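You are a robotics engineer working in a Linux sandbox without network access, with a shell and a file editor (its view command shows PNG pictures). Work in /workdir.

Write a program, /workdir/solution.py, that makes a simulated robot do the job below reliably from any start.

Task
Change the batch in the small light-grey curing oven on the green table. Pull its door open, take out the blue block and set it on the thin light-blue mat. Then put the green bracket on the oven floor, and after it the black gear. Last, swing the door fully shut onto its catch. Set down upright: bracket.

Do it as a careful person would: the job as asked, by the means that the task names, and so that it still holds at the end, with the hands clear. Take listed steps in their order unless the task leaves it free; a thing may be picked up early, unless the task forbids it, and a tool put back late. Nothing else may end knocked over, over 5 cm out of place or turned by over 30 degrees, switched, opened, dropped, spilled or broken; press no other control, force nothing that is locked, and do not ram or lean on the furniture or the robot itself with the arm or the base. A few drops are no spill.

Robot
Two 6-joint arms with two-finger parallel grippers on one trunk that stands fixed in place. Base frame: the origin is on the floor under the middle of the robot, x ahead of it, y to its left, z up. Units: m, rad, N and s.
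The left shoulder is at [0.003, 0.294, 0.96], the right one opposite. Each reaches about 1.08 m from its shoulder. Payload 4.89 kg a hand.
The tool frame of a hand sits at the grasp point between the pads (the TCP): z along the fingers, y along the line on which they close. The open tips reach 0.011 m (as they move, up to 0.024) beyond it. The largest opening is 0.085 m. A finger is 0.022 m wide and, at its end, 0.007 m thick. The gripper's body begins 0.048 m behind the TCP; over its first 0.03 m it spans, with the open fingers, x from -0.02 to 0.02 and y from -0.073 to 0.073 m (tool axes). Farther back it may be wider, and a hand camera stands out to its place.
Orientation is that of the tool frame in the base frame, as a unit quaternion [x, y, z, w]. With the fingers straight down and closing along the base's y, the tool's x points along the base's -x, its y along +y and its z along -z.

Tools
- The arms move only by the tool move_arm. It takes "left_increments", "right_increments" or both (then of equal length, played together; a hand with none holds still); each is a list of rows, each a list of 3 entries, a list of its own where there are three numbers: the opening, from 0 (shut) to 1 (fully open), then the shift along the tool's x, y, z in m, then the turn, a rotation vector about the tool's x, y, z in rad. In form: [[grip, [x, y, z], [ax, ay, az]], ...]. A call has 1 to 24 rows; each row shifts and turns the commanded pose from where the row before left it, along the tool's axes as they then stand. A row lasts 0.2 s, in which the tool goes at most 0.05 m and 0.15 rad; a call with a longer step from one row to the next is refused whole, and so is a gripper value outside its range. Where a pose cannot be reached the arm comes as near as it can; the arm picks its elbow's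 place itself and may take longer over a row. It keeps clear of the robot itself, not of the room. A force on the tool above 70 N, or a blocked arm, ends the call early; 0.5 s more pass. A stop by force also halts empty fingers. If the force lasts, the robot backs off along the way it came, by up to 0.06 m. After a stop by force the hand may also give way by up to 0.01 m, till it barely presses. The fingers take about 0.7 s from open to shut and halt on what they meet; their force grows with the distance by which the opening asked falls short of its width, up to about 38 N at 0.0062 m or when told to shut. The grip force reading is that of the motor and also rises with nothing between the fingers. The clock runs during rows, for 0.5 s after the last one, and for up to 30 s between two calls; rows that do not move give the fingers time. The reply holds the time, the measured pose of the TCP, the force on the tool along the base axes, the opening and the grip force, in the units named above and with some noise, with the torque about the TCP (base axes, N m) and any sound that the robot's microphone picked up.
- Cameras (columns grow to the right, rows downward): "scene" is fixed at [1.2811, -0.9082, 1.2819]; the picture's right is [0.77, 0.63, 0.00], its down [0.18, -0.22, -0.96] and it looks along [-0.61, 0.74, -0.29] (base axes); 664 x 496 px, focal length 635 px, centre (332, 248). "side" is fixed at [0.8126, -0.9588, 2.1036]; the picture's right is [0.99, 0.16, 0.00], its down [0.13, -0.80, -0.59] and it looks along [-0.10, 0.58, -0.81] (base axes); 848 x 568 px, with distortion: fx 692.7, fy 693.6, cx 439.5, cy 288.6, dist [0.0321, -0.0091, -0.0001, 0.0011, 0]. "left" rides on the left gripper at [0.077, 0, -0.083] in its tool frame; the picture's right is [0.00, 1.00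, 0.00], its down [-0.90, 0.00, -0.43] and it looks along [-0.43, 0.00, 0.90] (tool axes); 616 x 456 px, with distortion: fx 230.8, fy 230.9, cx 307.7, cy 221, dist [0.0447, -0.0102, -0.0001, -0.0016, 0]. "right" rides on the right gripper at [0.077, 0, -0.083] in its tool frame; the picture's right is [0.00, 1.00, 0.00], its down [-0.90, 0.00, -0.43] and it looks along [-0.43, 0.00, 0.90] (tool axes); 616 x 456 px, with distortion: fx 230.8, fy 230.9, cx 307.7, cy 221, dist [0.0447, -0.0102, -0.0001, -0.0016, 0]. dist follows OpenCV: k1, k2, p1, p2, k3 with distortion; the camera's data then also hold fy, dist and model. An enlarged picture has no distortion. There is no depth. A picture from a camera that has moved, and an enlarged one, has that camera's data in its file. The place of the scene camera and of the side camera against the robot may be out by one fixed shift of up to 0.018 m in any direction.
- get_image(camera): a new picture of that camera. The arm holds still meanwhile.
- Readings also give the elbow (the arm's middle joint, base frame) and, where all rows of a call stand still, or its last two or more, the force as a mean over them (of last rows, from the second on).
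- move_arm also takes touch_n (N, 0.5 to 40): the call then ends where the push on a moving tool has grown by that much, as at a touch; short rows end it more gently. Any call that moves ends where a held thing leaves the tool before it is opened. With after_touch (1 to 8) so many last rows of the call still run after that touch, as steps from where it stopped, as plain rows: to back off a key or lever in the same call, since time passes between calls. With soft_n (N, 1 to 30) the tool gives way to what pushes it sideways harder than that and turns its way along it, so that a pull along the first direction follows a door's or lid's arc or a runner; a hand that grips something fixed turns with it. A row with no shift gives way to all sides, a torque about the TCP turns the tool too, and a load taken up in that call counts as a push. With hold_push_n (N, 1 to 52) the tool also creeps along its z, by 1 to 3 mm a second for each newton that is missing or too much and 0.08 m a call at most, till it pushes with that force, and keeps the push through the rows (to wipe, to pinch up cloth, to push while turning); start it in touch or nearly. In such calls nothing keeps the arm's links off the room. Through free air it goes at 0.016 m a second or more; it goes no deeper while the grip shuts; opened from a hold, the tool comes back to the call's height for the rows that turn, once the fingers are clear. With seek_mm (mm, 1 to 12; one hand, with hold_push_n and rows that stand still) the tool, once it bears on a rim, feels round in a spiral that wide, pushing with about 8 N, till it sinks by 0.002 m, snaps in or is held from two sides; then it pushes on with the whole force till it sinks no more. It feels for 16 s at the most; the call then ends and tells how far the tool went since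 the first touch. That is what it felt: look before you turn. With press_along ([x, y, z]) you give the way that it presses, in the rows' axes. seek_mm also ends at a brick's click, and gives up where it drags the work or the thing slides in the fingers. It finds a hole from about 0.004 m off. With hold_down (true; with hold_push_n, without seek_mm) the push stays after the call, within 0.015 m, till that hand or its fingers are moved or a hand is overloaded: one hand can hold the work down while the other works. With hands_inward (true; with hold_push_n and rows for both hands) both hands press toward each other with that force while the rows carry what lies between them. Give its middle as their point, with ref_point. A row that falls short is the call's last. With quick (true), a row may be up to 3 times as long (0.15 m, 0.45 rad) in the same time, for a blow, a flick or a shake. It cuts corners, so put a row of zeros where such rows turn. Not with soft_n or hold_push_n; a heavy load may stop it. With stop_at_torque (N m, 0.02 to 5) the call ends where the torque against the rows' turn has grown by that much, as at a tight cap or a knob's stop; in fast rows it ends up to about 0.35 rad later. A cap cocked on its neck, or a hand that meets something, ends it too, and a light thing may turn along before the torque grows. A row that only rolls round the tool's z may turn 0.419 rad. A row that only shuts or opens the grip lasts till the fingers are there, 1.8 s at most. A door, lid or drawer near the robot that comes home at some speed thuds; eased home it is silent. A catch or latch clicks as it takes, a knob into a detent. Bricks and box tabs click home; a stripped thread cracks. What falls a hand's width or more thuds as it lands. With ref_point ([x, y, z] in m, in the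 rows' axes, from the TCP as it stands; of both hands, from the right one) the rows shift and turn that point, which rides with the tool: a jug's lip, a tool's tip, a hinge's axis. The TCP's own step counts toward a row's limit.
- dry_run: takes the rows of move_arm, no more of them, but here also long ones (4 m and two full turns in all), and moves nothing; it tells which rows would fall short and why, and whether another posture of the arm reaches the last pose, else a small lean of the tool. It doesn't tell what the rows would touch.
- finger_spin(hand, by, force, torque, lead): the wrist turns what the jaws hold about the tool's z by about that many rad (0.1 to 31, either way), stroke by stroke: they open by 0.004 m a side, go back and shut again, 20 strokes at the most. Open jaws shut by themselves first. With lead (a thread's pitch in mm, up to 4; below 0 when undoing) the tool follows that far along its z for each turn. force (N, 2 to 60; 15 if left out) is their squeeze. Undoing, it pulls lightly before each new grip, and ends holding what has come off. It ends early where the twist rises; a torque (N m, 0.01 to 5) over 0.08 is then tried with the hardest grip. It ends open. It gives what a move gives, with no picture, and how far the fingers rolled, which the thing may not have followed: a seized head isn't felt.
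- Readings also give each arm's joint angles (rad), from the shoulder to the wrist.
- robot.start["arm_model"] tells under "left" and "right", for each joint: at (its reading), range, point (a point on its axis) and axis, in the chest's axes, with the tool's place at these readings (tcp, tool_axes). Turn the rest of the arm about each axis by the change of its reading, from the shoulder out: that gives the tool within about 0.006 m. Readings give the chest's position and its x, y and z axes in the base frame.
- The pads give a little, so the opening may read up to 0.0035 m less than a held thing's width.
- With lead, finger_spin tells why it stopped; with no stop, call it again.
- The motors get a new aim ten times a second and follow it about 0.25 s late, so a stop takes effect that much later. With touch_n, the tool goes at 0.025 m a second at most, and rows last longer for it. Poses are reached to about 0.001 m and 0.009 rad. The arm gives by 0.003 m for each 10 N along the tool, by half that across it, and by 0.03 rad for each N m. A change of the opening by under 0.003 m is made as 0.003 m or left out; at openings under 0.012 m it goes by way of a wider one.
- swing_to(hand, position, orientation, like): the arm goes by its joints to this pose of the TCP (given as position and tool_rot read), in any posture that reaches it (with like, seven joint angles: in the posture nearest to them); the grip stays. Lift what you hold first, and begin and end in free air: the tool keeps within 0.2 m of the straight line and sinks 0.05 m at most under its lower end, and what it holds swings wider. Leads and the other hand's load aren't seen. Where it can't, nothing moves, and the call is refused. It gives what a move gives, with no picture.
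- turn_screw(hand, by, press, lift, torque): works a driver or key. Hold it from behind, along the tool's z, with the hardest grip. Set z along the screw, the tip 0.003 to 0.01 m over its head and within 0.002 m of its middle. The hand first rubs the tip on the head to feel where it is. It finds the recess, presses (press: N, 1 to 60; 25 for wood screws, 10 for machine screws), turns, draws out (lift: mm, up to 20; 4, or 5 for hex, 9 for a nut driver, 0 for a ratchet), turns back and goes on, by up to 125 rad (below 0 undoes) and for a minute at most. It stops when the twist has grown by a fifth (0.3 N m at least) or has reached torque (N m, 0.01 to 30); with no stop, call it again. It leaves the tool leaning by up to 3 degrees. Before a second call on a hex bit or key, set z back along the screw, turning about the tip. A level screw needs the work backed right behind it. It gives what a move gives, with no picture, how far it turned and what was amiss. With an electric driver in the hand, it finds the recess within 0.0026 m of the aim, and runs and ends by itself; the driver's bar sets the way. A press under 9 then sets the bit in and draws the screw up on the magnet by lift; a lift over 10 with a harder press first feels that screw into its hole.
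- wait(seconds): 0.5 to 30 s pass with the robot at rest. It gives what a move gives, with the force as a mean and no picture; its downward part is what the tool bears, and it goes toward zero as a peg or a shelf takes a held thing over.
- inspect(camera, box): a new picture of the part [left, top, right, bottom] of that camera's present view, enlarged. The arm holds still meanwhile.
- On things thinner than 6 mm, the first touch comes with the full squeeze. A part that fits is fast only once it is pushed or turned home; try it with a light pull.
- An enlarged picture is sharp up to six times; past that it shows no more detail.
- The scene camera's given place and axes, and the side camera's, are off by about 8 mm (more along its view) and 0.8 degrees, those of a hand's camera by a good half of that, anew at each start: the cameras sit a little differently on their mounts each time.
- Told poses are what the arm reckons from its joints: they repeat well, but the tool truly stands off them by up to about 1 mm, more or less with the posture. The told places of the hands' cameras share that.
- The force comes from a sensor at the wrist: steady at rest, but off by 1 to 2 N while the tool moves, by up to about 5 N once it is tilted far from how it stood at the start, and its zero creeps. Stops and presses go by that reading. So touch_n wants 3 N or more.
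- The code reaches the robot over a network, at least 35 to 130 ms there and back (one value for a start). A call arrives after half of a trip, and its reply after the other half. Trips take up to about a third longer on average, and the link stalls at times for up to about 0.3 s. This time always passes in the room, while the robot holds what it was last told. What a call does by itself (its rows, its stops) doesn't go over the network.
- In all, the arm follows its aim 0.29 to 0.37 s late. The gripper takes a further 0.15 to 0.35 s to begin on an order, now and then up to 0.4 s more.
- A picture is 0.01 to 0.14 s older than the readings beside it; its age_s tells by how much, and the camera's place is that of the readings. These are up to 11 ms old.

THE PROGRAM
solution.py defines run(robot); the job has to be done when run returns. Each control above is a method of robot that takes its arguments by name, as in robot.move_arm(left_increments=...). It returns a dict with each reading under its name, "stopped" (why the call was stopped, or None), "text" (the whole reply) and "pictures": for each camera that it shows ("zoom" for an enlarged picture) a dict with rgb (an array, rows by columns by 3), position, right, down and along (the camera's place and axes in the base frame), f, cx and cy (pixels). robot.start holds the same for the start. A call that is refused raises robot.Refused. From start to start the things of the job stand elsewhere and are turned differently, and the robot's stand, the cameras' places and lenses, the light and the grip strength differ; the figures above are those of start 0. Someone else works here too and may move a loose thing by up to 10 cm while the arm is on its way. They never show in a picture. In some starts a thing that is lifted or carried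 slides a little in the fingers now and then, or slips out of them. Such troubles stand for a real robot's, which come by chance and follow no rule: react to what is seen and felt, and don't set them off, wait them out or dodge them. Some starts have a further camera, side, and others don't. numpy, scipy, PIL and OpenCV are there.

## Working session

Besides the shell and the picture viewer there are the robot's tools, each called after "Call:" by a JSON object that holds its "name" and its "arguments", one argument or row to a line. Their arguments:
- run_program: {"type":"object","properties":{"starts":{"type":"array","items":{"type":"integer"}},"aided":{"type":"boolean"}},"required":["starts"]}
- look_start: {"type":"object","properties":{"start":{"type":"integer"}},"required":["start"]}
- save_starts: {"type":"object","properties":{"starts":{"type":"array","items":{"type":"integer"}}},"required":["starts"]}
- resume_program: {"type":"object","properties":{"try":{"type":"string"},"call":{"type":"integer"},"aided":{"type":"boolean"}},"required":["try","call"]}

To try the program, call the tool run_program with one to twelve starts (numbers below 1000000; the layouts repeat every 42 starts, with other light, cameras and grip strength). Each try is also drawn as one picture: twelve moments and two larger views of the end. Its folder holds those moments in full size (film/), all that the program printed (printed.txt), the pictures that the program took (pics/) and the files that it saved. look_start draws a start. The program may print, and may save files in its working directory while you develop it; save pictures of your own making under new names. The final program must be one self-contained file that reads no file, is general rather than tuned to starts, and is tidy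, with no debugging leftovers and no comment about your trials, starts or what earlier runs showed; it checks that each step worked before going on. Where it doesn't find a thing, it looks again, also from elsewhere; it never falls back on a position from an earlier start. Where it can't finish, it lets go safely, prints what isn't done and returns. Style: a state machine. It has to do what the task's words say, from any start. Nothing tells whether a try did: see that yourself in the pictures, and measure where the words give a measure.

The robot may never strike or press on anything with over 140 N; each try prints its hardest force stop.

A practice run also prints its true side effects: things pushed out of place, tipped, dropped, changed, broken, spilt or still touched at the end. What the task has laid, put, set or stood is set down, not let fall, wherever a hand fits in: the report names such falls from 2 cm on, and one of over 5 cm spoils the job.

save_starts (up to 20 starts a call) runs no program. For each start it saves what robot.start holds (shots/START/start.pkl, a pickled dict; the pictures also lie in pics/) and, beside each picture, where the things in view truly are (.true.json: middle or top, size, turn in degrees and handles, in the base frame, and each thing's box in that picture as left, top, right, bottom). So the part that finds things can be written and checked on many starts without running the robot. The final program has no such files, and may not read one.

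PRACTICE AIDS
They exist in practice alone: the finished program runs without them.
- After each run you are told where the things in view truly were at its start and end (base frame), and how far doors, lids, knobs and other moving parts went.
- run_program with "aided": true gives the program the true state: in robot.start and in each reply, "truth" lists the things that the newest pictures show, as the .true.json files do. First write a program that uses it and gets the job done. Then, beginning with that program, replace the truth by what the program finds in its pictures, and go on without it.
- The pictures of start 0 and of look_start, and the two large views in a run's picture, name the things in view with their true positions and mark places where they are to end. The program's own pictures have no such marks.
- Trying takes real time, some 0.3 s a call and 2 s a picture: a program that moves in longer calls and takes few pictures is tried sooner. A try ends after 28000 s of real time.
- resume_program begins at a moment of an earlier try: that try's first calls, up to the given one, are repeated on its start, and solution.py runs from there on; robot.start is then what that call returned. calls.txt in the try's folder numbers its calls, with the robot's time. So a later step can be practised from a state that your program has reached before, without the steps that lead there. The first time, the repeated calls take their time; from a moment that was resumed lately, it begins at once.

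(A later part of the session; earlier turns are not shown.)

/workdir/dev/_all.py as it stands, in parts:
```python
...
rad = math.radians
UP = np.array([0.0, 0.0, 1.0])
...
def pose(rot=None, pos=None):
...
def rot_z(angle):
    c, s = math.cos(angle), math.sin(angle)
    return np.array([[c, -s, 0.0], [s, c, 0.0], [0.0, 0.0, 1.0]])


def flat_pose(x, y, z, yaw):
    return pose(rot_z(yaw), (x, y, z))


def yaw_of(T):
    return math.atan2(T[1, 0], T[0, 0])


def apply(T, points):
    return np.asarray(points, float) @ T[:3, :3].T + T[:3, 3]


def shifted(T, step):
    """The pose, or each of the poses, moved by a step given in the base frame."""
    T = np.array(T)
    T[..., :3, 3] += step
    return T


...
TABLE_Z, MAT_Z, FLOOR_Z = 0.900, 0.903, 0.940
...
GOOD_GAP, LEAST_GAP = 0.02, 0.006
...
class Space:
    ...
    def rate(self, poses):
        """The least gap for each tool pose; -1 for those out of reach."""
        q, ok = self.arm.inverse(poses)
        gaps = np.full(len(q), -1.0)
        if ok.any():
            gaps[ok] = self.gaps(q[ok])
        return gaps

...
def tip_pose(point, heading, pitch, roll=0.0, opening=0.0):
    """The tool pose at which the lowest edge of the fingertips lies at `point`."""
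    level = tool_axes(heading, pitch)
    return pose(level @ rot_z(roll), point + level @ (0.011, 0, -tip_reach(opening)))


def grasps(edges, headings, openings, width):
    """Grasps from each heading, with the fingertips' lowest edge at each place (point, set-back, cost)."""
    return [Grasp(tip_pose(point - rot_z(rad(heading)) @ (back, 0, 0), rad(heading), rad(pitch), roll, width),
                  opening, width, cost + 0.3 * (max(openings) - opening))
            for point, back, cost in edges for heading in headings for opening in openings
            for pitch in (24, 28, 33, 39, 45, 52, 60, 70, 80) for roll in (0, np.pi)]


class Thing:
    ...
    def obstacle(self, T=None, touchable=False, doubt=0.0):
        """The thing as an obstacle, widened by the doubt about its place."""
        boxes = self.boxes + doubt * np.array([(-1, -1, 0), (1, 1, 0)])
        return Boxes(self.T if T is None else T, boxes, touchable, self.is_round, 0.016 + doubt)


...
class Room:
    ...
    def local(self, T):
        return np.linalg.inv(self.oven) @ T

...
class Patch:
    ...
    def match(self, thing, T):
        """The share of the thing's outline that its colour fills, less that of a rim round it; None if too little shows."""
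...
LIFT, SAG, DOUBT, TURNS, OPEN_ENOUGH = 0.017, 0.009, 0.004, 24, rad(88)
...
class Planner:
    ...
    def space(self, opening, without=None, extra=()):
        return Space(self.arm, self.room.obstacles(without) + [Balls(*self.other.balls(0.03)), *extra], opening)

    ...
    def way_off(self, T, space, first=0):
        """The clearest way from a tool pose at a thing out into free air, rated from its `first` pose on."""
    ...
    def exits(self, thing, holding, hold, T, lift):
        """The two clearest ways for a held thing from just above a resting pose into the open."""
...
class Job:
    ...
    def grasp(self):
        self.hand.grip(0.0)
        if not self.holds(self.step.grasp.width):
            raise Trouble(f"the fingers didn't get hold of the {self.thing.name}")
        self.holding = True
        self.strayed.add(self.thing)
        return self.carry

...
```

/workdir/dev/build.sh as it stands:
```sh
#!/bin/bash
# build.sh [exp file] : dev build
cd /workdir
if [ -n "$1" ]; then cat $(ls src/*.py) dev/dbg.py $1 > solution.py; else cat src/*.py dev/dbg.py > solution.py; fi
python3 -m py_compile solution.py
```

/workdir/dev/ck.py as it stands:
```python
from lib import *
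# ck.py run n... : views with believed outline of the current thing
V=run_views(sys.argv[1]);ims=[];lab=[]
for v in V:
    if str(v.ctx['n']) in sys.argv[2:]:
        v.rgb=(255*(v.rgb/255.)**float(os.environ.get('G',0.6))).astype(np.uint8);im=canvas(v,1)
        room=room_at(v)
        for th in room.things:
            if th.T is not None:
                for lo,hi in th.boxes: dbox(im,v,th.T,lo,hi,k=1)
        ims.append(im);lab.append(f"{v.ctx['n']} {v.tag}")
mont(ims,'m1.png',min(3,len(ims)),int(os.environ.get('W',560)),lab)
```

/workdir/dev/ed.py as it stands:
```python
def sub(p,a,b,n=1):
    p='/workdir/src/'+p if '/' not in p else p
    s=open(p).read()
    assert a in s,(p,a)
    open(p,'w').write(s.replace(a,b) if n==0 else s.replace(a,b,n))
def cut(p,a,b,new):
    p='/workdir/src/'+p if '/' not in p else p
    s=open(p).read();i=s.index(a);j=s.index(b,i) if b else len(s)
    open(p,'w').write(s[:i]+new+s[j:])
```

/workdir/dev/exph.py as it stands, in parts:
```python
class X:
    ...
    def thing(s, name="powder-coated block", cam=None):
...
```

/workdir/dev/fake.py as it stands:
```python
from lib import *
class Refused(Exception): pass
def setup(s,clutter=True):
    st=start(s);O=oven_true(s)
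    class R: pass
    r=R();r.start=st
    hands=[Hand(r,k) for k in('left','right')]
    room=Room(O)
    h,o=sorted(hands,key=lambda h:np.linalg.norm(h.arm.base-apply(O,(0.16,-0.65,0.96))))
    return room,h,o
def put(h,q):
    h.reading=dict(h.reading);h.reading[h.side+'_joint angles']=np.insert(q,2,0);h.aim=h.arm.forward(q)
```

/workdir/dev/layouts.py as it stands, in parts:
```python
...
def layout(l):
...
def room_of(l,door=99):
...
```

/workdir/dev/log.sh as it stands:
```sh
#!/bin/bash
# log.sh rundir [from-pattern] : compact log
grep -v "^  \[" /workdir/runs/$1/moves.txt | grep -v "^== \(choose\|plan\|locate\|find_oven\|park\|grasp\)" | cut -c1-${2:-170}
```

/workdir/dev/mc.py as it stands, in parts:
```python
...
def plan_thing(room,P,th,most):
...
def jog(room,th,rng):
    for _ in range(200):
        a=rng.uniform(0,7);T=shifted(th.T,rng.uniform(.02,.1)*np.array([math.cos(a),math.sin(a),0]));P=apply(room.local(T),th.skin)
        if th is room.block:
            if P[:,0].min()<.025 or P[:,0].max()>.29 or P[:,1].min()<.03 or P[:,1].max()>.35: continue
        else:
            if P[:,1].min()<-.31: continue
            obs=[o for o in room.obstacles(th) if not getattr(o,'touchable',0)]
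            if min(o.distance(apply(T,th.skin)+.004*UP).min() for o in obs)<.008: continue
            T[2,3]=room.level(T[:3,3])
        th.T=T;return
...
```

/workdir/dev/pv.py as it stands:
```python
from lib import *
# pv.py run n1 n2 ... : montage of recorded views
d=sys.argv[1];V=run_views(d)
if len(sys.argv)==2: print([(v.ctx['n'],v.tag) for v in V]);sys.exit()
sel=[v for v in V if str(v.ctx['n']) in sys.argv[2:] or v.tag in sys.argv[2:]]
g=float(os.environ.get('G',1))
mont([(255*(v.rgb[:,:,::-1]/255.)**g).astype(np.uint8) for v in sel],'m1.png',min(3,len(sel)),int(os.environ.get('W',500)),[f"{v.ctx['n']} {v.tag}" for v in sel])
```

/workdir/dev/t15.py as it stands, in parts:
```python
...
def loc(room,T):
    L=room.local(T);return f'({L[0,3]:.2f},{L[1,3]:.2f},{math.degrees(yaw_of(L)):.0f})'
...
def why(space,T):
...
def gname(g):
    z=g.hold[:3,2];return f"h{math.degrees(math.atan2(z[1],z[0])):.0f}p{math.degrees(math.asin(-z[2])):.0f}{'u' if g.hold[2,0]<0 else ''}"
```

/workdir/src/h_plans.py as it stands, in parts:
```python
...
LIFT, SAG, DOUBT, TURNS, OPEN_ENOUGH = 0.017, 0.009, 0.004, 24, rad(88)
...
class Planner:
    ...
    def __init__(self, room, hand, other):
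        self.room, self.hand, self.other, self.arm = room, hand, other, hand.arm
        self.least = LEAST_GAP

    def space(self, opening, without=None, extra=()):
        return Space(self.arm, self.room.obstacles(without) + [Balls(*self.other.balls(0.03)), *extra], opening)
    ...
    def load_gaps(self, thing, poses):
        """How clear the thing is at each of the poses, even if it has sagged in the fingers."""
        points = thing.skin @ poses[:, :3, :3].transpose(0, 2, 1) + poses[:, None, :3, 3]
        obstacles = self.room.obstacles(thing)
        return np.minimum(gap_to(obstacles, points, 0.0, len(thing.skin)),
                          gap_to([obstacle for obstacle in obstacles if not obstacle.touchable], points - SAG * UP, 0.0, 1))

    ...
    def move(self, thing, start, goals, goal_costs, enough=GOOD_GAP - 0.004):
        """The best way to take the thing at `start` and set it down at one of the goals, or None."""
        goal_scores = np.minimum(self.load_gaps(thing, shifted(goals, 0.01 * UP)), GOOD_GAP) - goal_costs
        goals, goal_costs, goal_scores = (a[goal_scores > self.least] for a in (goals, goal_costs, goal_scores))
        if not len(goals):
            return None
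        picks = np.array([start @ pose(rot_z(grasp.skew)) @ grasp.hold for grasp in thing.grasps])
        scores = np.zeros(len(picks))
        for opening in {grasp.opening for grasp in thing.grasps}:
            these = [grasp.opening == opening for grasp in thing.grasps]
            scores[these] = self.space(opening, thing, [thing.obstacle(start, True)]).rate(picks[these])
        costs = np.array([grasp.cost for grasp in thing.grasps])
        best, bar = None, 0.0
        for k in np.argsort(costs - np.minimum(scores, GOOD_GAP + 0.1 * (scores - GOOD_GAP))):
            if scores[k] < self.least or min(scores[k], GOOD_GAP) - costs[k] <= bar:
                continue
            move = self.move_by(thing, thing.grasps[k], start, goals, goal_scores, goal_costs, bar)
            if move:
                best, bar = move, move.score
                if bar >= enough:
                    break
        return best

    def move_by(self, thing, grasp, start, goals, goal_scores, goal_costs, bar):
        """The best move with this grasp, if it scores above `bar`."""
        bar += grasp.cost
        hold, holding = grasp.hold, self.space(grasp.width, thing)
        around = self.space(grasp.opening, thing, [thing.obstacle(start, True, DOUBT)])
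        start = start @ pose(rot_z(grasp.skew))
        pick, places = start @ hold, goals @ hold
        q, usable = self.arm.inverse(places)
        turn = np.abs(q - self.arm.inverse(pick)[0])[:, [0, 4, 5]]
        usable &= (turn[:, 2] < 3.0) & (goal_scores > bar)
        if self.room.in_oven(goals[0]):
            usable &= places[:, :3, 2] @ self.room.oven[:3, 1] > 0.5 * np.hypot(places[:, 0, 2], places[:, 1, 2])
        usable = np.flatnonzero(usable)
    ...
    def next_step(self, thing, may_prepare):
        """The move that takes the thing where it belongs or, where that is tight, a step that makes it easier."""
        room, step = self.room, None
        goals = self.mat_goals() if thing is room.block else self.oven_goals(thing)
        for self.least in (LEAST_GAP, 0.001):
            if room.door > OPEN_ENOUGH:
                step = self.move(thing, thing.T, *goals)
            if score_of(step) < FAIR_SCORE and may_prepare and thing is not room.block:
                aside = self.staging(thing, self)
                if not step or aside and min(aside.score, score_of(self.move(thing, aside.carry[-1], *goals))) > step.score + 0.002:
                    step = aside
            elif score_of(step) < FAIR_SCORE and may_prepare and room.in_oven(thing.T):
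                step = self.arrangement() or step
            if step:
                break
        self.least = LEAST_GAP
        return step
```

```bash
cd /workdir/dev; sleep 45; cut -c1-260 o1.txt | tail -n +9; ./log.sh 019_start2 | grep -A8 "plan gear"; cat > t34.py <<'E'
from mc import *
import _all
l=int(sys.argv[1]);name=sys.argv[2]
for doubt in (0.004,0.002,0.0):
    _all.DOUBT=doubt
    room,P=room_of(l,103)
    th=getattr(room,name)
    if name!='block': room.block.T=room.mat@flat_pose(0.03,0,0,0)
    if name=='gear': plan_thing(room,P,room.bracket,2)
    print(doubt,plan_thing(room,P,th,2)[1],flush=True)
E
python3 t34.py 2 gear
```

```text
plan gear 4mm p80u h135 w0.025 z1.047 (0.446,0.051,0.900,45) -> (0.340,-0.250,0.900,30)
== approach gear [138] cpu=18
  truth check err [ 2.  -1.2 -1. ] 0deg h=0.045 {'tilt': 3}
still there gear 0.0007 0.8358549260723174
  truth check err [ 2.  -1.2 -1. ] 0deg h=0.045 {'tilt': 3}
still there gear 0.0018 0.8330060673508042
  truth check err [ 2.  -1.2 -1. ] 0deg h=0.045 {'tilt': 3}
still there gear 0.0014 0.42727821236593166
found gear (0.446,0.052,0.900,45) q=0.82 err [ 1.3 -2.  -1. ] 0deg h=0.045
plan gear 4mm p70u h135 w0.025 z1.047 (0.446,0.052,0.900,45) -> (0.340,-0.210,0.900,30)
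== approach gear [157] cpu=25
  truth check err [ 1.3 -2.  -1. ] 0deg h=0.045 {'tilt': 3}
still there gear 0.0005 0.8338058957277913
  truth check err [ 1.3 -2.  -1. ] 0deg h=0.045 {'tilt': 3}
still there gear 0.0005 0.7262139917695474
  truth check err [ 1.3 -2.  -1. ] 0deg h=0.045 {'tilt': 3}
still there gear 0.0 0.5709383438894451
== carry gear [168] cpu=25
--
plan gear 18mm p45 h90 w0.025 z0.957 (0.342,-0.211,0.900,45) -> (0.182,0.095,0.940,-75)
== approach gear [182] cpu=36
  truth check err [ 0.4 -1.3  0. ] -0deg h=0.040 {'tilt': 0}
still there gear 0.0022 0.9162234042553191
  truth check err [ 0.4 -1.3  0. ] -0deg h=0.040 {'tilt': 0}
still there gear 0.0027 0.9010526315789473
  truth check err [ 0.4 -1.3  0. ] -0deg h=0.040 {'tilt': 0}
still there gear 0.0036 0.9158469945355191
== carry gear [193] cpu=36
0.004 ge(0.45,0.05,90) stuck
0.002 ge(0.45,0.05,90) stuck
0.0 ge(0.45,0.05,90) stuck
```

```bash
cd /workdir/dev; cut -c1-260 o1.txt | tail -n +9; cat > t35.py <<'E'
from mc import *
l=int(sys.argv[1]);name=sys.argv[2]
room,P=room_of(l,103);th=getattr(room,name)
print({k:v[:3] for k,v in layout(l).items()} if 0 else '')
res=[]
for g in th.grasps:
    T=th.T@pose(rot_z(g.skew))@g.hold
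    sp=P.space(g.opening,th,[th.obstacle(None,True)])
    res.append((sp.rate(T[None])[0],g,T,sp))
for s,g,T,sp in sorted(res,key=lambda r:-r[0])[:14]:
    z=room.local(T)[:3,2]
    w=P.way_off(T,sp)
    ex=P.exits(th,P.space(g.width,th),g.hold,th.T,LIFT)
    print(f"h{math.degrees(math.atan2(z[1],z[0])):.0f}",gname(g)[-4:],g.opening,why(sp,T),round(w.score,4),[round(e.score,4) for e in ex])
E
python3 t35.py 2 gear; python3 -c "
from layouts import *
print({k:v[:3] for k,v in layout(2).items()})"
```

```text
35l bl(0.21,0.09,36) D18(0.13,0.07,36) T20(0.09,0.10,72) D20(0.13,0.07,72) T10(0.09,0.07,104) D20(0.16,0.07,104) => 19mm p33 h105 z0.949 (0.15,-0.17,105) | br(0.39,-0.24,81) => 7mm p33u h105 z0.957 (0.13,0.16,-165) 17s
38l bl(0.07,0.17,46) D18(0.13,0.07,46) T19(0.09,0.09,82) D20(0.13,0.07,82) T14(0.09,0.07,108) D20(0.16,0.07,108) => 19mm p39 h105 z0.949 (0.20,-0.17,105) 7s

h120 0p60 0.042 5:clutter/tool[0,-27,-54] 0.0051 [0.0126]
h180 p70u 0.042 5:clutter/tool[0,46,-45] -1.0 [0.0179]
h120 0p60 0.052 4:clutter/tool[0,-30,-55] 0.0044 [0.0126]
h165 p70u 0.042 3:clutter/tool[0,46,-45] 0.0031 [0.0173]
h135 p80u 0.042 3:walls/tool[0,51,-61] 0.0029 []
h150 p80u 0.052 3:walls/tool[-50,10,-85] 0.0025 []
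h150 p80u 0.042 3:walls/tool[-50,10,-85] 0.0025 []
h135 5p60 0.042 2:clutter/tool[0,-46,-45] 0.0024 [0.0079]
h180 p70u 0.052 2:clutter/tool[0,49,-46] -1.0 [0.0179]
h135 p80u 0.052 2:walls/tool[0,49,-46] 0.0017 []
h180 p80u 0.052 1:walls/wrist 0.0014 []
h180 p80u 0.042 1:walls/wrist 0.0014 []
h135 5p60 0.052 1:clutter/tool[0,-49,-46] 0.0012 [0.0079]
h165 p80u 0.052 1:walls/tool[-50,10,-85] 0.0007 []
{'powder-coated block': (0.16, 0.272, -49), 'repair mat': (0.112, -0.18, -180), 'freshly painted bracket': (0.458, -0.201, 62), 'greasy gear': (0.448, 0.052, 90), 'strap buckle': (0.097, -0.248, -172), 'wooden box corner': (0.496, -0.049, 0)}
```

```bash
cd /workdir; tail -1 dev/o1.txt | cut -c1-200; python3 - <<'E'
import sys; sys.path.insert(0,'dev')
from ed import *
sub('h_plans.py','''        goal_scores = np.minimum(self.load_gaps(thing, shifted(goals, 0.01 * UP)), GOOD_GAP) - goal_costs
''','''        goal_costs = self.choosy * goal_costs
        goal_scores = np.minimum(self.load_gaps(thing, shifted(goals, 0.01 * UP)), GOOD_GAP) - goal_costs
''')
sub('h_plans.py','''costs = np.array([grasp.cost for grasp in thing.grasps])''','''costs = self.choosy * np.array([grasp.cost for grasp in thing.grasps])''')
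sub('h_plans.py','''self.move_by(thing, thing.grasps[k], start''','''self.move_by(thing, thing.grasps[k]._replace(cost=costs[k]), start''')
sub('h_plans.py','''thing.obstacle(start, True, DOUBT)''','''thing.obstacle(start, True, self.choosy * DOUBT)''')
sub('h_plans.py','''        self.least = LEAST_GAP

    def space(''','''        self.choosy = 1.0

    @property
    def least(self):
        """The least gap that will do; like the weight of all preferences, it is lowered where nothing else is left."""
        return self.choosy * LEAST_GAP

    def space(''')
sub('h_plans.py','''for self.least in (LEAST_GAP, 0.001):''','''for self.choosy in (1.0, 0.5, 0.15):''')
sub('h_plans.py','''        self.least = LEAST_GAP
        return step''','''        self.choosy = 1.0
        return step''')
E
cd dev; python3 t34.py 2 gear | head -1; V=1 python3 mc.py block 1 26 33
```

```text
n 126 median 0.0171 fails 1 cpu 370
0.004 ge(0.45,0.05,90) stage 4mm p60 h105 z1.047 (0.38,-0.21,75) => 17mm p45 h105 z0.957 (0.18,0.08,60)
26l bl(0.15,0.29,48) stuck 8s
33r bl(0.19,0.32,174) stuck 13s
n 2 median -1.0 fails 2 cpu 21Traceback (most recent call last):
  File "/workdir/dev/t34.py", line 10, in <module>
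    print(doubt,plan_thing(room,P,th,2)[1],flush=True)
    ~~~~~^^^^^^^^^^^^^^^^^^^^^^^^^^^^^^^^^^^^^^^^^^^^^
BrokenPipeError: [Errno 32] Broken pipe
Exception ignored on flushing sys.stdout:
BrokenPipeError: [Errno 32] Broken pipe
```

```bash
cd /workdir/dev; cat > t36.py <<'E'
from mc import *
l=int(sys.argv[1]);x,y,a=map(float,sys.argv[2:5])
room,P=room_of(l,103);b=room.block;b.T=room.oven@flat_pose(x,y,FLOOR_Z,rad(a))
print('base',apply(np.linalg.inv(room.oven),P.arm.base).round(2))
near = np.sign((P.arm.base - b.T[:3, 3]) @ b.T[:3, :3]);heading=yaw_of(room.oven)
sp=P.space(0.0,b,[b.obstacle(None,True)])
for tx,ty in ((0.012,0),(0.035,0.015)):
    res=[]
    for turn in range(40,151,5):
        for pitch in (12,15,18,21,24,28,33):
            for roll in (0,90,180,270):
                T=shifted(tip_pose(np.zeros(3),heading+rad(turn),rad(pitch),rad(roll)),apply(b.T,(tx*near[0],ty*near[1],0.033)))
                res.append((sp.rate(T[None])[0],turn,pitch,roll,T))
    for r in sorted(res,key=lambda r:-r[0])[:7]: print(tx,r[1:4],why(sp,r[4]),round(P.way_off(r[4],sp).score,4))
    for r in sorted([r for r in res if r[2]>20 and r[3] in (0,180)],key=lambda r:-r[0])[:2]: print('  old',tx,r[1:4],why(sp,r[4]),round(P.way_off(r[4],sp).score,4))
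E
python3 t36.py 26 0.15 0.29 48; python3 t36.py 33 0.19 0.32 174; python3 - <<'E'
from mc import *
for l in range(42):
    room,P=room_of(l,103);print(l,P.hand.side[0],loc(room,room.block.T),apply(np.linalg.inv(room.oven),P.arm.base)[:2].round(2),end=' | ')
E
```

```text
base [-0.05 -0.86  0.96]
0.012 (40, 12, 0) IK q2=0.00 -1.0
0.012 (40, 12, 90) IK q2=0.00 -1.0
0.012 (40, 12, 180) IK q2=0.00 -1.0
0.012 (40, 12, 270) IK q2=0.00 -1.0
0.012 (40, 15, 0) IK q2=0.00 -1.0
0.012 (40, 15, 90) IK q2=0.00 -1.0
0.012 (40, 15, 180) IK q2=0.00 -1.0
  old 0.012 (40, 21, 0) IK q2=0.00 -1.0
  old 0.012 (40, 21, 180) IK q2=0.00 -1.0
0.035 (40, 12, 0) IK q2=0.00 -1.0
0.035 (40, 12, 90) IK q2=0.00 -1.0
0.035 (40, 12, 180) IK q2=0.00 -1.0
0.035 (40, 12, 270) IK q2=0.00 -1.0
0.035 (40, 15, 0) IK q2=0.00 -1.0
0.035 (40, 15, 90) IK q2=0.00 -1.0
0.035 (40, 15, 180) IK q2=0.00 -1.0
  old 0.035 (40, 21, 0) IK q2=0.00 -1.0
  old 0.035 (40, 21, 180) IK q2=0.00 -1.0
base [ 0.06 -0.72  0.96]
0.012 (75, 28, 90) -15:door/upper -0.015
0.012 (75, 28, 180) -15:door/upper -0.015
0.012 (75, 28, 270) -15:door/upper -0.015
0.012 (75, 24, 90) -15:door/upper -0.0151
0.012 (75, 24, 180) -15:door/upper -0.0151
0.012 (75, 24, 270) -15:door/upper -0.0151
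0.012 (75, 33, 90) -20:walls/tool[0,0,-274] -0.0316
  old 0.012 (75, 28, 180) -15:door/upper -0.015
  old 0.012 (75, 24, 180) -15:door/upper -0.0151
0.035 (90, 24, 90) -9:walls/fore -0.0092
0.035 (90, 24, 270) -9:walls/fore -0.0092
0.035 (85, 24, 90) -9:floor/wrist -0.0093
0.035 (85, 24, 270) -9:floor/wrist -0.0093
0.035 (85, 24, 180) -10:floor/tool[80,0,-90] -0.0096
0.035 (90, 24, 180) -10:floor/tool[80,0,-90] -0.0096
0.035 (90, 28, 0) -10:walls/fore -0.0103
  old 0.035 (85, 24, 180) -10:floor/tool[80,0,-90] -0.0096
  old 0.035 (90, 24, 180) -10:floor/tool[80,0,-90] -0.0096
0 r (0.08,0.12,162) [ 0.06 -0.77] | 1 r (0.07,0.13,134) [ 0.01 -0.87] | 2 r (0.16,0.27,-49) [ 0.06 -0.67] | 3 l (0.17,0.11,-104) [ 0.05 -0.86] | 4 r (0.08,0.24,-42) [ 0.06 -0.72] | 5 r (0.24,0.08,-133) [ 0.01 -0.87] | 6 r (0.24,0.13,-124) [ 0.06 -0.82] | 7 r (0.19,0.18,-25) [ 0.07 -0.53] | 8 r (0.06,0.08,-110) [ 0.01 -0.87] | 9 r (0.19,0.25,-69) [ 0.06 -0.72] | 10 r (0.22,0.07,136) [ 0.01 -0.87] | 11 r (0.17,0.09,33) [ 0.01 -0.72] | 12 r (0.25,0.17,73) [ 0.07 -0.63] | 13 r (0.23,0.22,-19) [ 0.01 -0.77] | 14 l (0.19,0.18,41) [ 0.06 -0.63] | 15 r (0.16,0.24,-156) [ 0.01 -0.77] | 16 l (0.08,0.18,67) [ 0.21 -0.58] | 17 r (0.25,0.20,61) [ 0.01 -0.73] | 18 r (0.21,0.23,127) [ 0.06 -0.77] | 19 r (0.11,0.28,114) [ 0.06 -0.72] | 20 r (0.25,0.23,-65) [ 0.06 -0.72] | 21 l (0.15,0.21,121) [-0.05 -0.86] | 22 r (0.23,0.15,96) [ 0.01 -0.77] | 23 r (0.20,0.09,-56) [ 0.06 -0.82] | 24 r (0.12,0.21,-68) [ 0.01 -0.67] | 25 r (0.20,0.21,-1) [-0.04 -0.82] | 26 l (0.19,0.20,48) [-0.05 -0.86] | 27 r (0.10,0.23,4) [ 0.06 -0.72] | 28 l (0.10,0.10,-18) [ 0.15 -0.86] | 29 r (0.08,0.22,-24) [-0.04 -0.82] | 30 r (0.14,0.26,160) [-0.04 -0.82] | 31 r (0.21,0.19,90) [ 0.06 -0.72] | 32 l (0.19,0.11,-153) [ 0.3  -0.81] | 33 r (0.18,0.26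,174) [ 0.06 -0.72] | 34 r (0.19,0.17,-154) [ 0.14 -0.61] | 35 l (0.21,0.09,36) [ 0.05 -0.86] | 36 l (0.12,0.20,14) [ 0.11 -0.68] | 37 r (0.11,0.24,38) [-0.09 -0.77] | 38 l (0.07,0.17,46) [ 0.05 -0.86] | 39 l (0.14,0.20,24) [ 0.16 -0.63] | 40 r (0.23,0.10,-91) [ 0.01 -0.87] | 41 r (0.16,0.10,137) [ 0.06 -0.82] | 
```

```bash
cd /workdir/dev; cat > t37.py <<'E'
import re,glob,math,sys
for f in sorted(glob.glob('/workdir/runs/*/moves.txt')):
    if int(f.split('/')[3][:3])<int(sys.argv[1]): continue
    last={};touched={}
    for l in open(f):
        m=re.match(r'found (\w+) \(([-\d.]+),([-\d.]+),([-\d.]+),([-\d]+)\) q=([\d.]+)',l)
        if m and float(m[6])>.55:
            p=(float(m[2]),float(m[3]),int(m[5]))
            if m[1] in last and not touched.get(m[1]):
                d=math.dist(p[:2],last[m[1]][:2])
                if d>.015: print(f.split('/')[3],m[1],last[m[1]],p,round(d,3))
            last[m[1]]=p;touched[m[1]]=False
        m=re.match(r'== (carry|lift|set_down) (\w+)',l)
        if m: touched[m[2]]=True
        if 'hold_push' in l or l.startswith('shove twist'): touched['block']=True
E
python3 t37.py 12
```

```text
017_start13 block (0.229, 0.214, 155) (0.214, 0.289, 163) 0.076
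017_start4 block (0.081, 0.245, 139) (0.099, 0.168, 140) 0.079
019_start7 gear (0.262, -0.13, 135) (0.28, -0.192, 135) 0.065
020_start217 bracket (0.358, -0.278, -114) (0.39, -0.222, -113) 0.064
020_start226 block (0.217, 0.068, 69) (0.233, 0.099, 49) 0.035
```

```bash
cd /workdir/dev; sed -i 's/rng.uniform(.02,.1)/rng.uniform(.04,.1)/' mc.py; ./build.sh; cp ../solution.py sol_027.py; (for s in 1 2 3 4 5 6; do nice python3 mc.py block $s; done > o2.txt 2>&1; for s in 1 2; do nice python3 mc.py table $s; done > o1.txt 2>&1) & sleep 3
```

```text
(no output)
```

Call:
{"name": "run_program", "arguments": {
  "starts": [227,235,236,237,238,239]
}}

```text
start 227: the program did not end by itself; ended at 98 s after 62 calls; force stops 0; side effects: none; picture: runs/027_start227/film.png
truly, at the start (base frame, m): curing oven door middle [0.68, -0.002, 1.049], turned to 0.0 degrees (shut 0.0, open 105.0); powder-coated block middle [0.887, 0.059, 0.952], turned 16.0 degrees; repair mat middle [0.552, -0.142, 0.901], turned 135.0 degrees; freshly painted bracket middle [0.737, -0.314, 0.93], turned 53.0 degrees; floor of the curing oven top [0.792, 0.099, 0.94], turned -45.0 degrees; greasy gear middle [0.844, -0.44, 0.92], turned -138.0 degrees; strap buckle middle [0.493, -0.18, 0.909], turned 143.0 degrees
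truly, at the end (base frame, m): curing oven door middle [0.445, 0.01, 1.049], turned to 103.1 degrees (shut 0.0, open 105.0); powder-coated block middle [0.887, 0.059, 0.952], turned 16.0 degrees; repair mat middle [0.552, -0.142, 0.901], turned 135.0 degrees; freshly painted bracket middle [0.737, -0.314, 0.93], turned 53.0 degrees; floor of the curing oven top [0.792, 0.099, 0.94], turned -45.0 degrees; greasy gear middle [0.844, -0.44, 0.92], turned -138.0 degrees
truly, parts that move: curing oven door turns from 0 (shut) to 105 (open) degrees: 0 at the start, 0 to 103.1 on the way, 103.1 at the end; curing oven dial turns from 0 (shut) to 270 (open) degrees: -0 at the start, -0 to -0 on the way, -0 at the end; glue gun switch turns from 0 (shut) to 50 (open) degrees: -0 at the start, -0 to -0 on the way, -0 at the end; glue gun trigger slides from 0 (shut) to 3 (open) mm: -0 at the start, -0 to -0 on the way, -0 at the end; glue stick slides from 0 (shut) to 45 (open) mm: 0 at the start, 0 to 0 on the way, 0 at the end; assembly table left top drawer slides from 0 (shut) to 383 (open) mm: 0 at the start, 0 to 0 on the way, 0 at the end; assembly table left second drawer slides from 0 (shut) to 383 (open) mm: 0 at the start, 0 to 0 on the way, 0 at the end

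start 235: the program ran to its end; ended at 511 s after 357 calls; force stops 0; side effects: none; picture: runs/027_start235/film.png
truly, at the start (base frame, m): curing oven door middle [0.786, 0.034, 1.049], turned to 0.0 degrees (shut 0.0, open 105.0); powder-coated block middle [0.968, 0.141, 0.952], turned -46.0 degrees; repair mat middle [0.65, -0.099, 0.901], turned 135.0 degrees; freshly painted bracket middle [0.876, -0.367, 0.93], turned -57.0 degrees; floor of the curing oven top [0.898, 0.134, 0.94], turned -45.0 degrees; greasy gear middle [0.732, -0.307, 0.92], turned 159.0 degrees; strap buckle middle [0.591, -0.136, 0.909], turned 143.0 degrees
truly, at the end (base frame, m): curing oven door middle [0.553, 0.043, 1.049], turned to 101.9 degrees (shut 0.0, open 105.0); powder-coated block middle [0.833, 0.154, 0.952], turned 45.0 degrees; repair mat middle [0.65, -0.099, 0.901], turned 135.0 degrees; freshly painted bracket middle [0.876, -0.367, 0.93], turned -57.0 degrees; floor of the curing oven top [0.898, 0.134, 0.94], turned -45.0 degrees; greasy gear middle [0.732, -0.307, 0.92], turned 159.0 degrees; curing oven dial middle [0.926, -0.106, 1.03], turned to -0.0 degrees (shut 0.0, open 270.0); strap buckle middle [0.591, -0.136, 0.909], turned 143.0 degrees; assembly table left top drawer middle [0.806, -0.155, 0.786], slid to 0.0 (shut 0.0, open 0.383); assembly table left second drawer middle [0.806, -0.155, 0.686], slid to 0.0 (shut 0.0, open 0.383); wooden box corner middle [1.014, -0.279, 0.935], turned -45.0 degrees; glue gun trigger middle [1.217, -0.169, 0.995], slid to -0.0 (shut 0.0, open 0.003); glue gun middle [1.216, -0.17, 0.977], turned -45.0 degrees; assembly table left third drawer middle [0.799, -0.162, 0.562],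 slid to 0.0 (shut 0.0, open 0.383)
truly, parts that move: curing oven door turns from 0 (shut) to 105 (open) degrees: 0 at the start, 0 to 101.9 on the way, 101.9 at the end; curing oven dial turns from 0 (shut) to 270 (open) degrees: -0 at the start, -0 to -0 on the way, -0 at the end; glue gun switch turns from 0 (shut) to 50 (open) degrees: -0 at the start, -0 to -0 on the way, -0 at the end; glue gun trigger slides from 0 (shut) to 3 (open) mm: -0 at the start, -0 to -0 on the way, -0 at the end; assembly table left top drawer slides from 0 (shut) to 383 (open) mm: 0 at the start, 0 to 0 on the way, 0 at the end; glue stick slides from 0 (shut) to 45 (open) mm: 0 at the start, 0 to 0 on the way, 0 at the end; assembly table left second drawer slides from 0 (shut) to 383 (open) mm: 0 at the start, 0 to 0 on the way, 0 at the end; assembly table left third drawer slides from 0 (shut) to 383 (open) mm: 0 at the start, 0 to 0 on the way, 0 at the end
Trouble: there is no way to move the block
Trouble: there is no way to move the block
Trouble: there is no way to move the block
Trouble: there is no way to move the block
Trouble: there is no way to move the block
Trouble: there is no way to move the block
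Trouble: there is no way to move the block
Trouble: there is no way to move the block
Trouble: there is no way to move the block
Trouble: there is no way to move the block
Trouble: there is no way to move the block
Trouble: there is no way to move the block
Trouble: there is no way to move the block
Not done: the block isn't on the mat; the bracket isn't in the oven; the gear isn't in the oven; the door isn't known to be shut on its catch.

start 236: the program ran to its end; ended at 616 s after 362 calls; force stops 0; side effects: none; picture: runs/027_start236/film.png
truly, at the start (base frame, m): curing oven door middle [0.929, 0.218, 1.049], turned to 0.0 degrees (shut 0.0, open 105.0); powder-coated block middle [1.125, 0.175, 0.952], turned -42.0 degrees; repair mat middle [0.738, 0.218, 0.901], turned -4.0 degrees; freshly painted bracket middle [0.625, -0.052, 0.93], turned -83.0 degrees; greasy gear middle [0.643, -0.154, 0.92], turned -15.0 degrees
truly, at the end (base frame, m): curing oven door middle [0.929, 0.218, 1.049], turned to 0.0 degrees (shut 0.0, open 105.0); powder-coated block middle [0.738, 0.217, 0.915], turned 30.0 degrees; repair mat middle [0.738, 0.218, 0.901], turned -4.0 degrees; freshly painted bracket middle [1.033, 0.259, 0.97], turned -45.0 degrees; greasy gear middle [0.993, 0.186, 0.96], turned -30.0 degrees; strap buckle middle [0.758, 0.286, 0.909], turned 4.0 degrees; curing oven dial middle [0.93, 0.02, 1.03], turned to -0.0 degrees (shut 0.0, open 270.0)
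truly, parts that move: curing oven door turns from 0 (shut) to 105 (open) degrees: 0 at the start, 0 to 101.9 on the way, 0 at the end; curing oven dial turns from 0 (shut) to 270 (open) degrees: -0 at the start, -0 to -0 on the way, -0 at the end; glue gun switch turns from 0 (shut) to 50 (open) degrees: -0 at the start, -0 to -0 on the way, -0 at the end; glue gun trigger slides from 0 (shut) to 3 (open) mm: -0 at the start, -0 to -0 on the way, -0 at the end; assembly table left top drawer slides from 0 (shut) to 383 (open) mm: 0 at the start, 0 to 0 on the way, 0 at the end; assembly table left second drawer slides from 0 (shut) to 383 (open) mm: 0 at the start, 0 to 0 on the way, 0 at the end; assembly table left third drawer slides from 0 (shut) to 383 (open) mm: 0 at the start, 0 to 0 on the way, 0 at the end
Trouble: the fingers didn't get hold of the block
Trouble: the fingers didn't get hold of the block
Trouble: the fingers didn't get hold of the block
Trouble: the fingers didn't get hold of the block
Done: the block is on the mat, the bracket and the gear are in the oven, and its door is shut.

start 237: the program ran to its end; ended at 378 s after 222 calls; force stops 0; side effects: none; picture: runs/027_start237/film.png
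truly, at the start (base frame, m): curing oven door middle [0.644, 0.034, 1.049], turned to 0.0 degrees (shut 0.0, open 105.0); repair mat middle [0.516, -0.116, 0.901], turned 41.0 degrees; freshly painted bracket middle [0.798, -0.46, 0.93], turned -44.0 degrees; greasy gear middle [0.809, -0.349, 0.92], turned -90.0 degrees; curing oven dial middle [0.785, -0.106, 1.03], turned to -0.0 degrees (shut 0.0, open 270.0); strap buckle middle [0.483, -0.054, 0.909], turned 49.0 degrees; wooden box corner middle [0.859, -0.265, 0.935], turned -45.0 degrees; assembly table left top drawer middle [0.665, -0.155, 0.786], slid to 0.0 (shut 0.0, open 0.383)
truly, at the end (base frame, m): curing oven door middle [0.644, 0.034, 1.049], turned to 0.0 degrees (shut 0.0, open 105.0); powder-coated block middle [0.525, -0.116, 0.915], turned -105.0 degrees; repair mat middle [0.516, -0.116, 0.901], turned 41.0 degrees; freshly painted bracket middle [0.689, 0.135, 0.97], turned 1.0 degrees; floor of the curing oven top [0.757, 0.134, 0.94], turned -45.0 degrees; greasy gear middle [0.727, 0.071, 0.96], turned -75.0 degrees; curing oven dial middle [0.785, -0.106, 1.03], turned to -0.0 degrees (shut 0.0, open 270.0); strap buckle middle [0.483, -0.054, 0.909], turned 49.0 degrees
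truly, parts that move: curing oven door turns from 0 (shut) to 105 (open) degrees: 0 at the start, 0 to 102.6 on the way, 0 at the end; curing oven dial turns from 0 (shut) to 270 (open) degrees: -0 at the start, -0 to -0 on the way, -0 at the end; assembly table left top drawer slides from 0 (shut) to 383 (open) mm: 0 at the start, 0 to 0 on the way, 0 at the end; assembly table left second drawer slides from 0 (shut) to 383 (open) mm: 0 at the start, 0 to 0 on the way, 0 at the end; glue gun trigger slides from 0 (shut) to 3 (open) mm: -0 at the start, -0 to -0 on the way, -0 at the end; assembly table left third drawer slides from 0 (shut) to 383 (open) mm: 0 at the start, 0 to 0 on the way, 0 at the end
Done: the block is on the mat, the bracket and the gear are in the oven, and its door is shut.

start 238: the program ran to its end; ended at 414 s after 228 calls; force stops 0; side effects: none; picture: runs/027_start238/film.png
truly, at the start (base frame, m): curing oven door middle [0.929, 0.418, 1.049], turned to 0.0 degrees (shut 0.0, open 105.0); powder-coated block middle [1.023, 0.472, 0.952], turned -108.0 degrees; repair mat middle [0.74, 0.491, 0.901], turned 90.0 degrees; freshly painted bracket middle [0.713, -0.05, 0.93], turned 69.0 degrees; greasy gear middle [0.678, 0.239, 0.92], turned 76.0 degrees; strap buckle middle [0.672, 0.506, 0.909], turned 98.0 degrees
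truly, at the end (base frame, m): curing oven door middle [0.929, 0.418, 1.049], turned to 0.0 degrees (shut 0.0, open 105.0); powder-coated block middle [0.762, 0.485, 0.915], turned -135.0 degrees; repair mat middle [0.74, 0.491, 0.901], turned 90.0 degrees; freshly painted bracket middle [1.051, 0.462, 0.97], turned 121.0 degrees; floor of the curing oven top [1.08, 0.41, 0.94], turned -90.0 degrees; greasy gear middle [1.014, 0.387, 0.96], turned 31.0 degrees; curing oven dial middle [0.93, 0.22, 1.03], turned to -0.0 degrees (shut 0.0, open 270.0); strap buckle middle [0.672, 0.506, 0.909], turned 98.0 degrees
truly, parts that move: curing oven door turns from 0 (shut) to 105 (open) degrees: 0 at the start, 0 to 102.4 on the way, 0 at the end; curing oven dial turns from 0 (shut) to 270 (open) degrees: -0 at the start, -0 to -0 on the way, -0 at the end; glue gun trigger slides from 0 (shut) to 3 (open) mm: -0 at the start, -0 to -0 on the way, -0 at the end; assembly table left top drawer slides from 0 (shut) to 383 (open) mm: 0 at the start, 0 to 0 on the way, 0 at the end; assembly table left second drawer slides from 0 (shut) to 383 (open) mm: 0 at the start, 0 to 0 on the way, 0 at the end; assembly table left third drawer slides from 0 (shut) to 383 (open) mm: 0 at the start, 0 to 0 on the way, 0 at the end; glue gun switch turns from 0 (shut) to 50 (open) degrees: -0 at the start, -0 to -0 on the way, -0 at the end
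Done: the block is on the mat, the bracket and the gear are in the oven, and its door is shut.

start 239: the program ran to its end; ended at 373 s after 214 calls; force stops 0; side effects: none; picture: runs/027_start239/film.png
truly, at the start (base frame, m): curing oven door middle [0.786, 0.034, 1.049], turned to 0.0 degrees (shut 0.0, open 105.0); powder-coated block middle [0.886, 0.228, 0.952], turned -69.0 degrees; repair mat middle [0.66, -0.157, 0.901], turned -141.0 degrees; freshly painted bracket middle [1.058, -0.535, 0.93], turned 104.0 degrees; greasy gear middle [0.926, -0.373, 0.92], turned 165.0 degrees; strap buckle middle [0.692, -0.22, 0.909], turned -133.0 degrees
truly, at the end (base frame, m): curing oven door middle [0.786, 0.034, 1.049], turned to 0.0 degrees (shut 0.0, open 105.0); powder-coated block middle [0.687, -0.108, 0.915], turned -29.0 degrees; repair mat middle [0.66, -0.157, 0.901], turned -141.0 degrees; freshly painted bracket middle [0.902, 0.064, 0.97], turned 90.0 degrees; floor of the curing oven top [0.898, 0.134, 0.94], turned -45.0 degrees; greasy gear middle [0.818, 0.124, 0.96], turned 150.0 degrees; strap buckle middle [0.692, -0.22, 0.909], turned -133.0 degrees; curing oven dial middle [0.926, -0.106, 1.03], turned to -0.0 degrees (shut 0.0, open 270.0)
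truly, parts that move: curing oven door turns from 0 (shut) to 105 (open) degrees: 0 at the start, 0 to 101.8 on the way, 0 at the end; curing oven dial turns from 0 (shut) to 270 (open) degrees: -0 at the start, -0 to -0 on the way, -0 at the end; glue gun switch turns from 0 (shut) to 50 (open) degrees: -0 at the start, -0 to -0 on the way, -0 at the end; glue gun trigger slides from 0 (shut) to 3 (open) mm: -0 at the start, -0 to -0 on the way, -0 at the end; glue stick slides from 0 (shut) to 45 (open) mm: 0 at the start, 0 to 0 on the way, 0 at the end; assembly table left top drawer slides from 0 (shut) to 383 (open) mm: 0 at the start, 0 to 0 on the way, 0 at the end; assembly table left second drawer slides from 0 (shut) to 383 (open) mm: 0 at the start, 0 to 0 on the way, 0 at the end; assembly table left third drawer slides from 0 (shut) to 383 (open) mm: 0 at the start, 0 to 0 on the way, 0 at the end
Done: the block is on the mat, the bracket and the gear are in the oven, and its door is shut.
```

```bash
cd /workdir; tail -12 runs/027_start227/moves.txt | cut -c1-200; tail -5 runs/027_start227/calls.txt; cat runs/027_start227/printed.txt; ls -la --time-style=full-iso runs/027_start227/ runs/027_start235 | cut -c20-; dev/log.sh 027_start235 140 | grep -v "^==" | sed -n 8,50p
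```

```text
  [52] t=86.1 r n=4  off=1.4mm/0.003 F=[-1.7  0.2  0.3] w=0.0000 gf=28.9  
found block (0.251,0.199,0.940,62) q=0.74 
  [55] t=88.9 r n=4  off=1.4mm/0.005 F=[-1.   0.5  0.9] w=0.0000 gf=29.3  
dim
  [59] t=91.7 r n=4  off=1.6mm/0.003 F=[-1.4  0.1  0.4] w=0.0000 gf=29.3  
dim
found block (0.230,0.413,0.940,114) q=0.70 
== choose block [62] cpu=11
== plan block [62] cpu=11
== change_hands block [62] cpu=11
  [63] t=98.4 r n=18  off=0.7mm/0.001 F=[ 0.1 -0.1  0.6] w=0.0000 gf=29.3  
== fetch block [63] cpu=11
58 91.7 s move_arm
59 92.8 s wait
60 92.9 s get_image
61 93.0 s inspect
62 98.4 s move_arm


 agent    4096 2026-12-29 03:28:27.443080540 +0000 .
 agent    4096 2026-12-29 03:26:17.959074350 +0000 ..
 agent    1118 1970-01-01 00:00:00.000000000 +0000 calls.txt
 agent    4096 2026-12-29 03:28:27.431080540 +0000 film
 agent 1766684 1970-01-01 00:00:00.000000000 +0000 film.png
 agent    2898 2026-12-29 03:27:58.181331580 +0000 moves.txt
 agent    4096 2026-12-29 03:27:50.174004448 +0000 pics
 agent       0 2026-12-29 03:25:11.829630867 +0000 printed.txt
 agent  108480 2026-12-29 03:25:11.547235486 +0000 solution.py
 agent 8119642 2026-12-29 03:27:50.211078760 +0000 views.pkl



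 agent     4096 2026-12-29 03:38:23.311109026 +0000 .
 agent     4096 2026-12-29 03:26:17.959074350 +0000 ..
 agent     7007 1970-01-01 00:00:00.000000000 +0000 calls.txt
 agent     4096 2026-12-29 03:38:23.283109025 +0000 film
 agent  1567655 1970-01-01 00:00:00.000000000 +0000 film.png
 agent    19687 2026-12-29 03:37:58.803107855 +0000 moves.txt
 agent    12288 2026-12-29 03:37:58.633965813 +0000 pics
 agent      702 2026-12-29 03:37:58.803107855 +0000 printed.txt
 agent   108480 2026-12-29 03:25:13.669348109 +0000 solution.py
 agent 43362268 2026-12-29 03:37:58.659107848 +0000 views.pkl
found block (0.202,0.217,0.940,-178) q=0.93 
dim
dim
found block (0.203,0.213,0.940,176) q=0.99 
shove drag 0.017 (0.190,0.135,0.940,176)
dim
still there block 0.0011 0.98
dim
still there block 0.0021 0.93
dim
still there block 0.003 0.97
found block (0.192,0.151,0.940,8) q=0.98 
shove drag 0.02 (0.160,0.100,0.940,8)
still there block 0.0007 1.0
still there block 0.001 0.95
dim
still there block 0.003 0.78
found block (0.160,0.104,0.940,-170) q=0.71 
shove twist 0.02 (0.115,0.163,0.940,-115)
still there block 0.0011 0.74
still there block 0.002 0.76
still there block 0.003 0.8
found block (0.114,0.158,0.940,73) q=0.96 
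shove twist 0.02 (0.097,0.161,0.940,85)
still there block 0.0011 0.96
still there block 0.0036 0.92
still there block 0.0043 0.77
found block (0.094,0.160,0.940,-98) q=0.95 
shove twist 0.02 (0.076,0.161,0.940,-85)
still there block 0.0005 0.94
still there block 0.0025 0.92
resync 0.0043 0.004
still there block 0.0046 0.82
found block (0.077,0.159,0.940,101) q=0.88 
shove drag 0.02 (0.100,0.135,0.940,101)
still there block 0.0 0.9
still there block 0.001 0.96
dim
still there block 0.0025 0.88
found block (0.099,0.137,0.940,101) q=0.74 
shove twist 0.02 (0.081,0.131,0.940,115)
still there block 0.0007 0.72
still there block 0.0022 0.85
```

```bash
cd /workdir; dev/log.sh 027_start236 140 | grep -v "^==" | sed -n 7,70p; cut -c1-220 dev/o2.txt | grep "stuck\|^n"; cut -c1-220 dev/o1.txt | grep "stuck\|^n"
```

```text
door seen 103.0 believed 103.0 true None
found block (0.191,0.209,0.940,47) q=0.98 
dim
dim
found block (0.194,0.208,0.940,-132) q=0.97 
shove drag 0.02 (0.160,0.070,0.940,-132)
dim
still there block 0.0 0.98
dim
still there block 0.0007 0.94
dim
still there block 0.0005 0.97
found block (0.160,0.074,0.940,-131) q=0.94 
shove drag 0.02 (0.130,0.070,0.940,-131)
still there block 0.0005 0.89
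still there block 0.0011 0.9
still there block 0.002 0.87
found block (0.135,0.072,0.940,-132) q=0.91 
shove twist 0.012 (0.090,0.092,0.940,-96)
still there block 0.001 0.91
still there block 0.0005 0.84
still there block 0.0007 0.93
found block (0.089,0.091,0.940,-92) q=0.96 
shove drag 0.02 (0.100,0.070,0.940,-92)
still there block 0.0011 0.96
still there block 0.0029 0.97
still there block 0.0021 0.95
found block (0.100,0.070,0.940,84) q=0.97 
shove drag 0.02 (0.130,0.070,0.940,84)
still there block 0.001 0.97
still there block 0.0 0.77
still there block 0.0011 0.98
found block (0.126,0.071,0.940,89) q=0.95 
shove twist 0.01 (0.079,0.057,0.940,125)
still there block 0.0005 0.96
still there block 0.0018 0.97
still there block 0.0014 0.96
found block (0.078,0.052,0.940,128) q=0.98 
plan block 13mm p28 h120 w0.05 z0.960 (0.078,0.052,0.940,128) -> (0.150,-0.180,0.903,120)
still there block 0.0007 0.92
still there block 0.0005 0.97
still there block 0.001 0.98
TROUBLE the fingers didn't get hold of the block
found block (0.079,0.052,0.940,128) q=0.97 
plan block 14mm p28 h120 w0.05 z0.960 (0.079,0.052,0.940,128) -> (0.150,-0.180,0.903,120)
still there block 0.0021 0.97
still there block 0.0007 0.98
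still there block 0.0011 0.99
TROUBLE the fingers didn't get hold of the block
found block (0.079,0.053,0.940,129) q=0.98 
plan block 14mm p28 h120 w0.05 z0.960 (0.079,0.053,0.940,129) -> (0.150,-0.180,0.903,120)
still there block 0.001 0.95
still there block 0.0011 0.98
still there block 0.0021 0.98
TROUBLE the fingers didn't get hold of the block
found block (0.078,0.054,0.940,129) q=0.98 
plan block 14mm p28 h120 w0.05 z0.960 (0.078,0.054,0.940,129) -> (0.150,-0.180,0.903,120)
still there block 0.001 0.92
still there block 0.001 0.8
still there block 0.0025 0.98
TROUBLE the fingers didn't get hold of the block
found block (0.078,0.055,0.940,129) q=0.98 
plan block 14mm p28 h120 w0.05 z0.960 (0.078,0.055,0.940,129) -> (0.150,-0.180,0.903,120)
still there block 0.001 0.98
26l bl(0.15,0.29,48) stuck 9s
n 42 median 0.0195 fails 1 cpu 86
26l bl(0.16,0.29,48) stuck 9s
33r bl(0.22,0.31,174) stuck 14s
38l bl(0.10,0.25,46) stuck 10s
n 42 median 0.0193 fails 3 cpu 97
13r bl(0.24,0.30,-19) stuck 13s
26l bl(0.17,0.27,48) stuck 9s
29r bl(0.13,0.30,-24) stuck 12s
30r bl(0.20,0.28,160) stuck 9s
n 42 median 0.0195 fails 4 cpu 115
13r bl(0.24,0.30,-19) stuck 12s
21l bl(0.10,0.22,121) stuck 17s
36l bl(0.11,0.29,14) stuck 19s
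38l bl(0.10,0.25,46) stuck 10s
n 42 median 0.0193 fails 4 cpu 121
21l bl(0.19,0.25,121) stuck 16s
n 42 median 0.0195 fails 1 cpu 94
33r bl(0.17,0.32,174) stuck 13s
39l bl(0.20,0.26,24) stuck 16s
n 42 median 0.0195 fails 2 cpu 129
0r br(0.85,-0.16,-90) stuck 16s
15r br(0.62,-0.16,-140) stuck 10s
n 84 median 0.0167 fails 2 cpu 289
```

```bash
cd /workdir/dev; python3 pv.py 027_start227; G=0.7 python3 ck.py 027_start227 57 58 61 62
```

```text
[(5, 'survey'), (8, 'survey'), (11, 'survey'), (14, 'survey'), (17, 'survey'), (20, 'close'), (23, 'close'), (26, 'close'), (29, 'close'), (45, 'door'), (48, 'door'), (51, 'inside'), (54, 'inside'), (57, 'dim'), (58, 'inside'), (61, 'dim'), (62, 'inside')]
```

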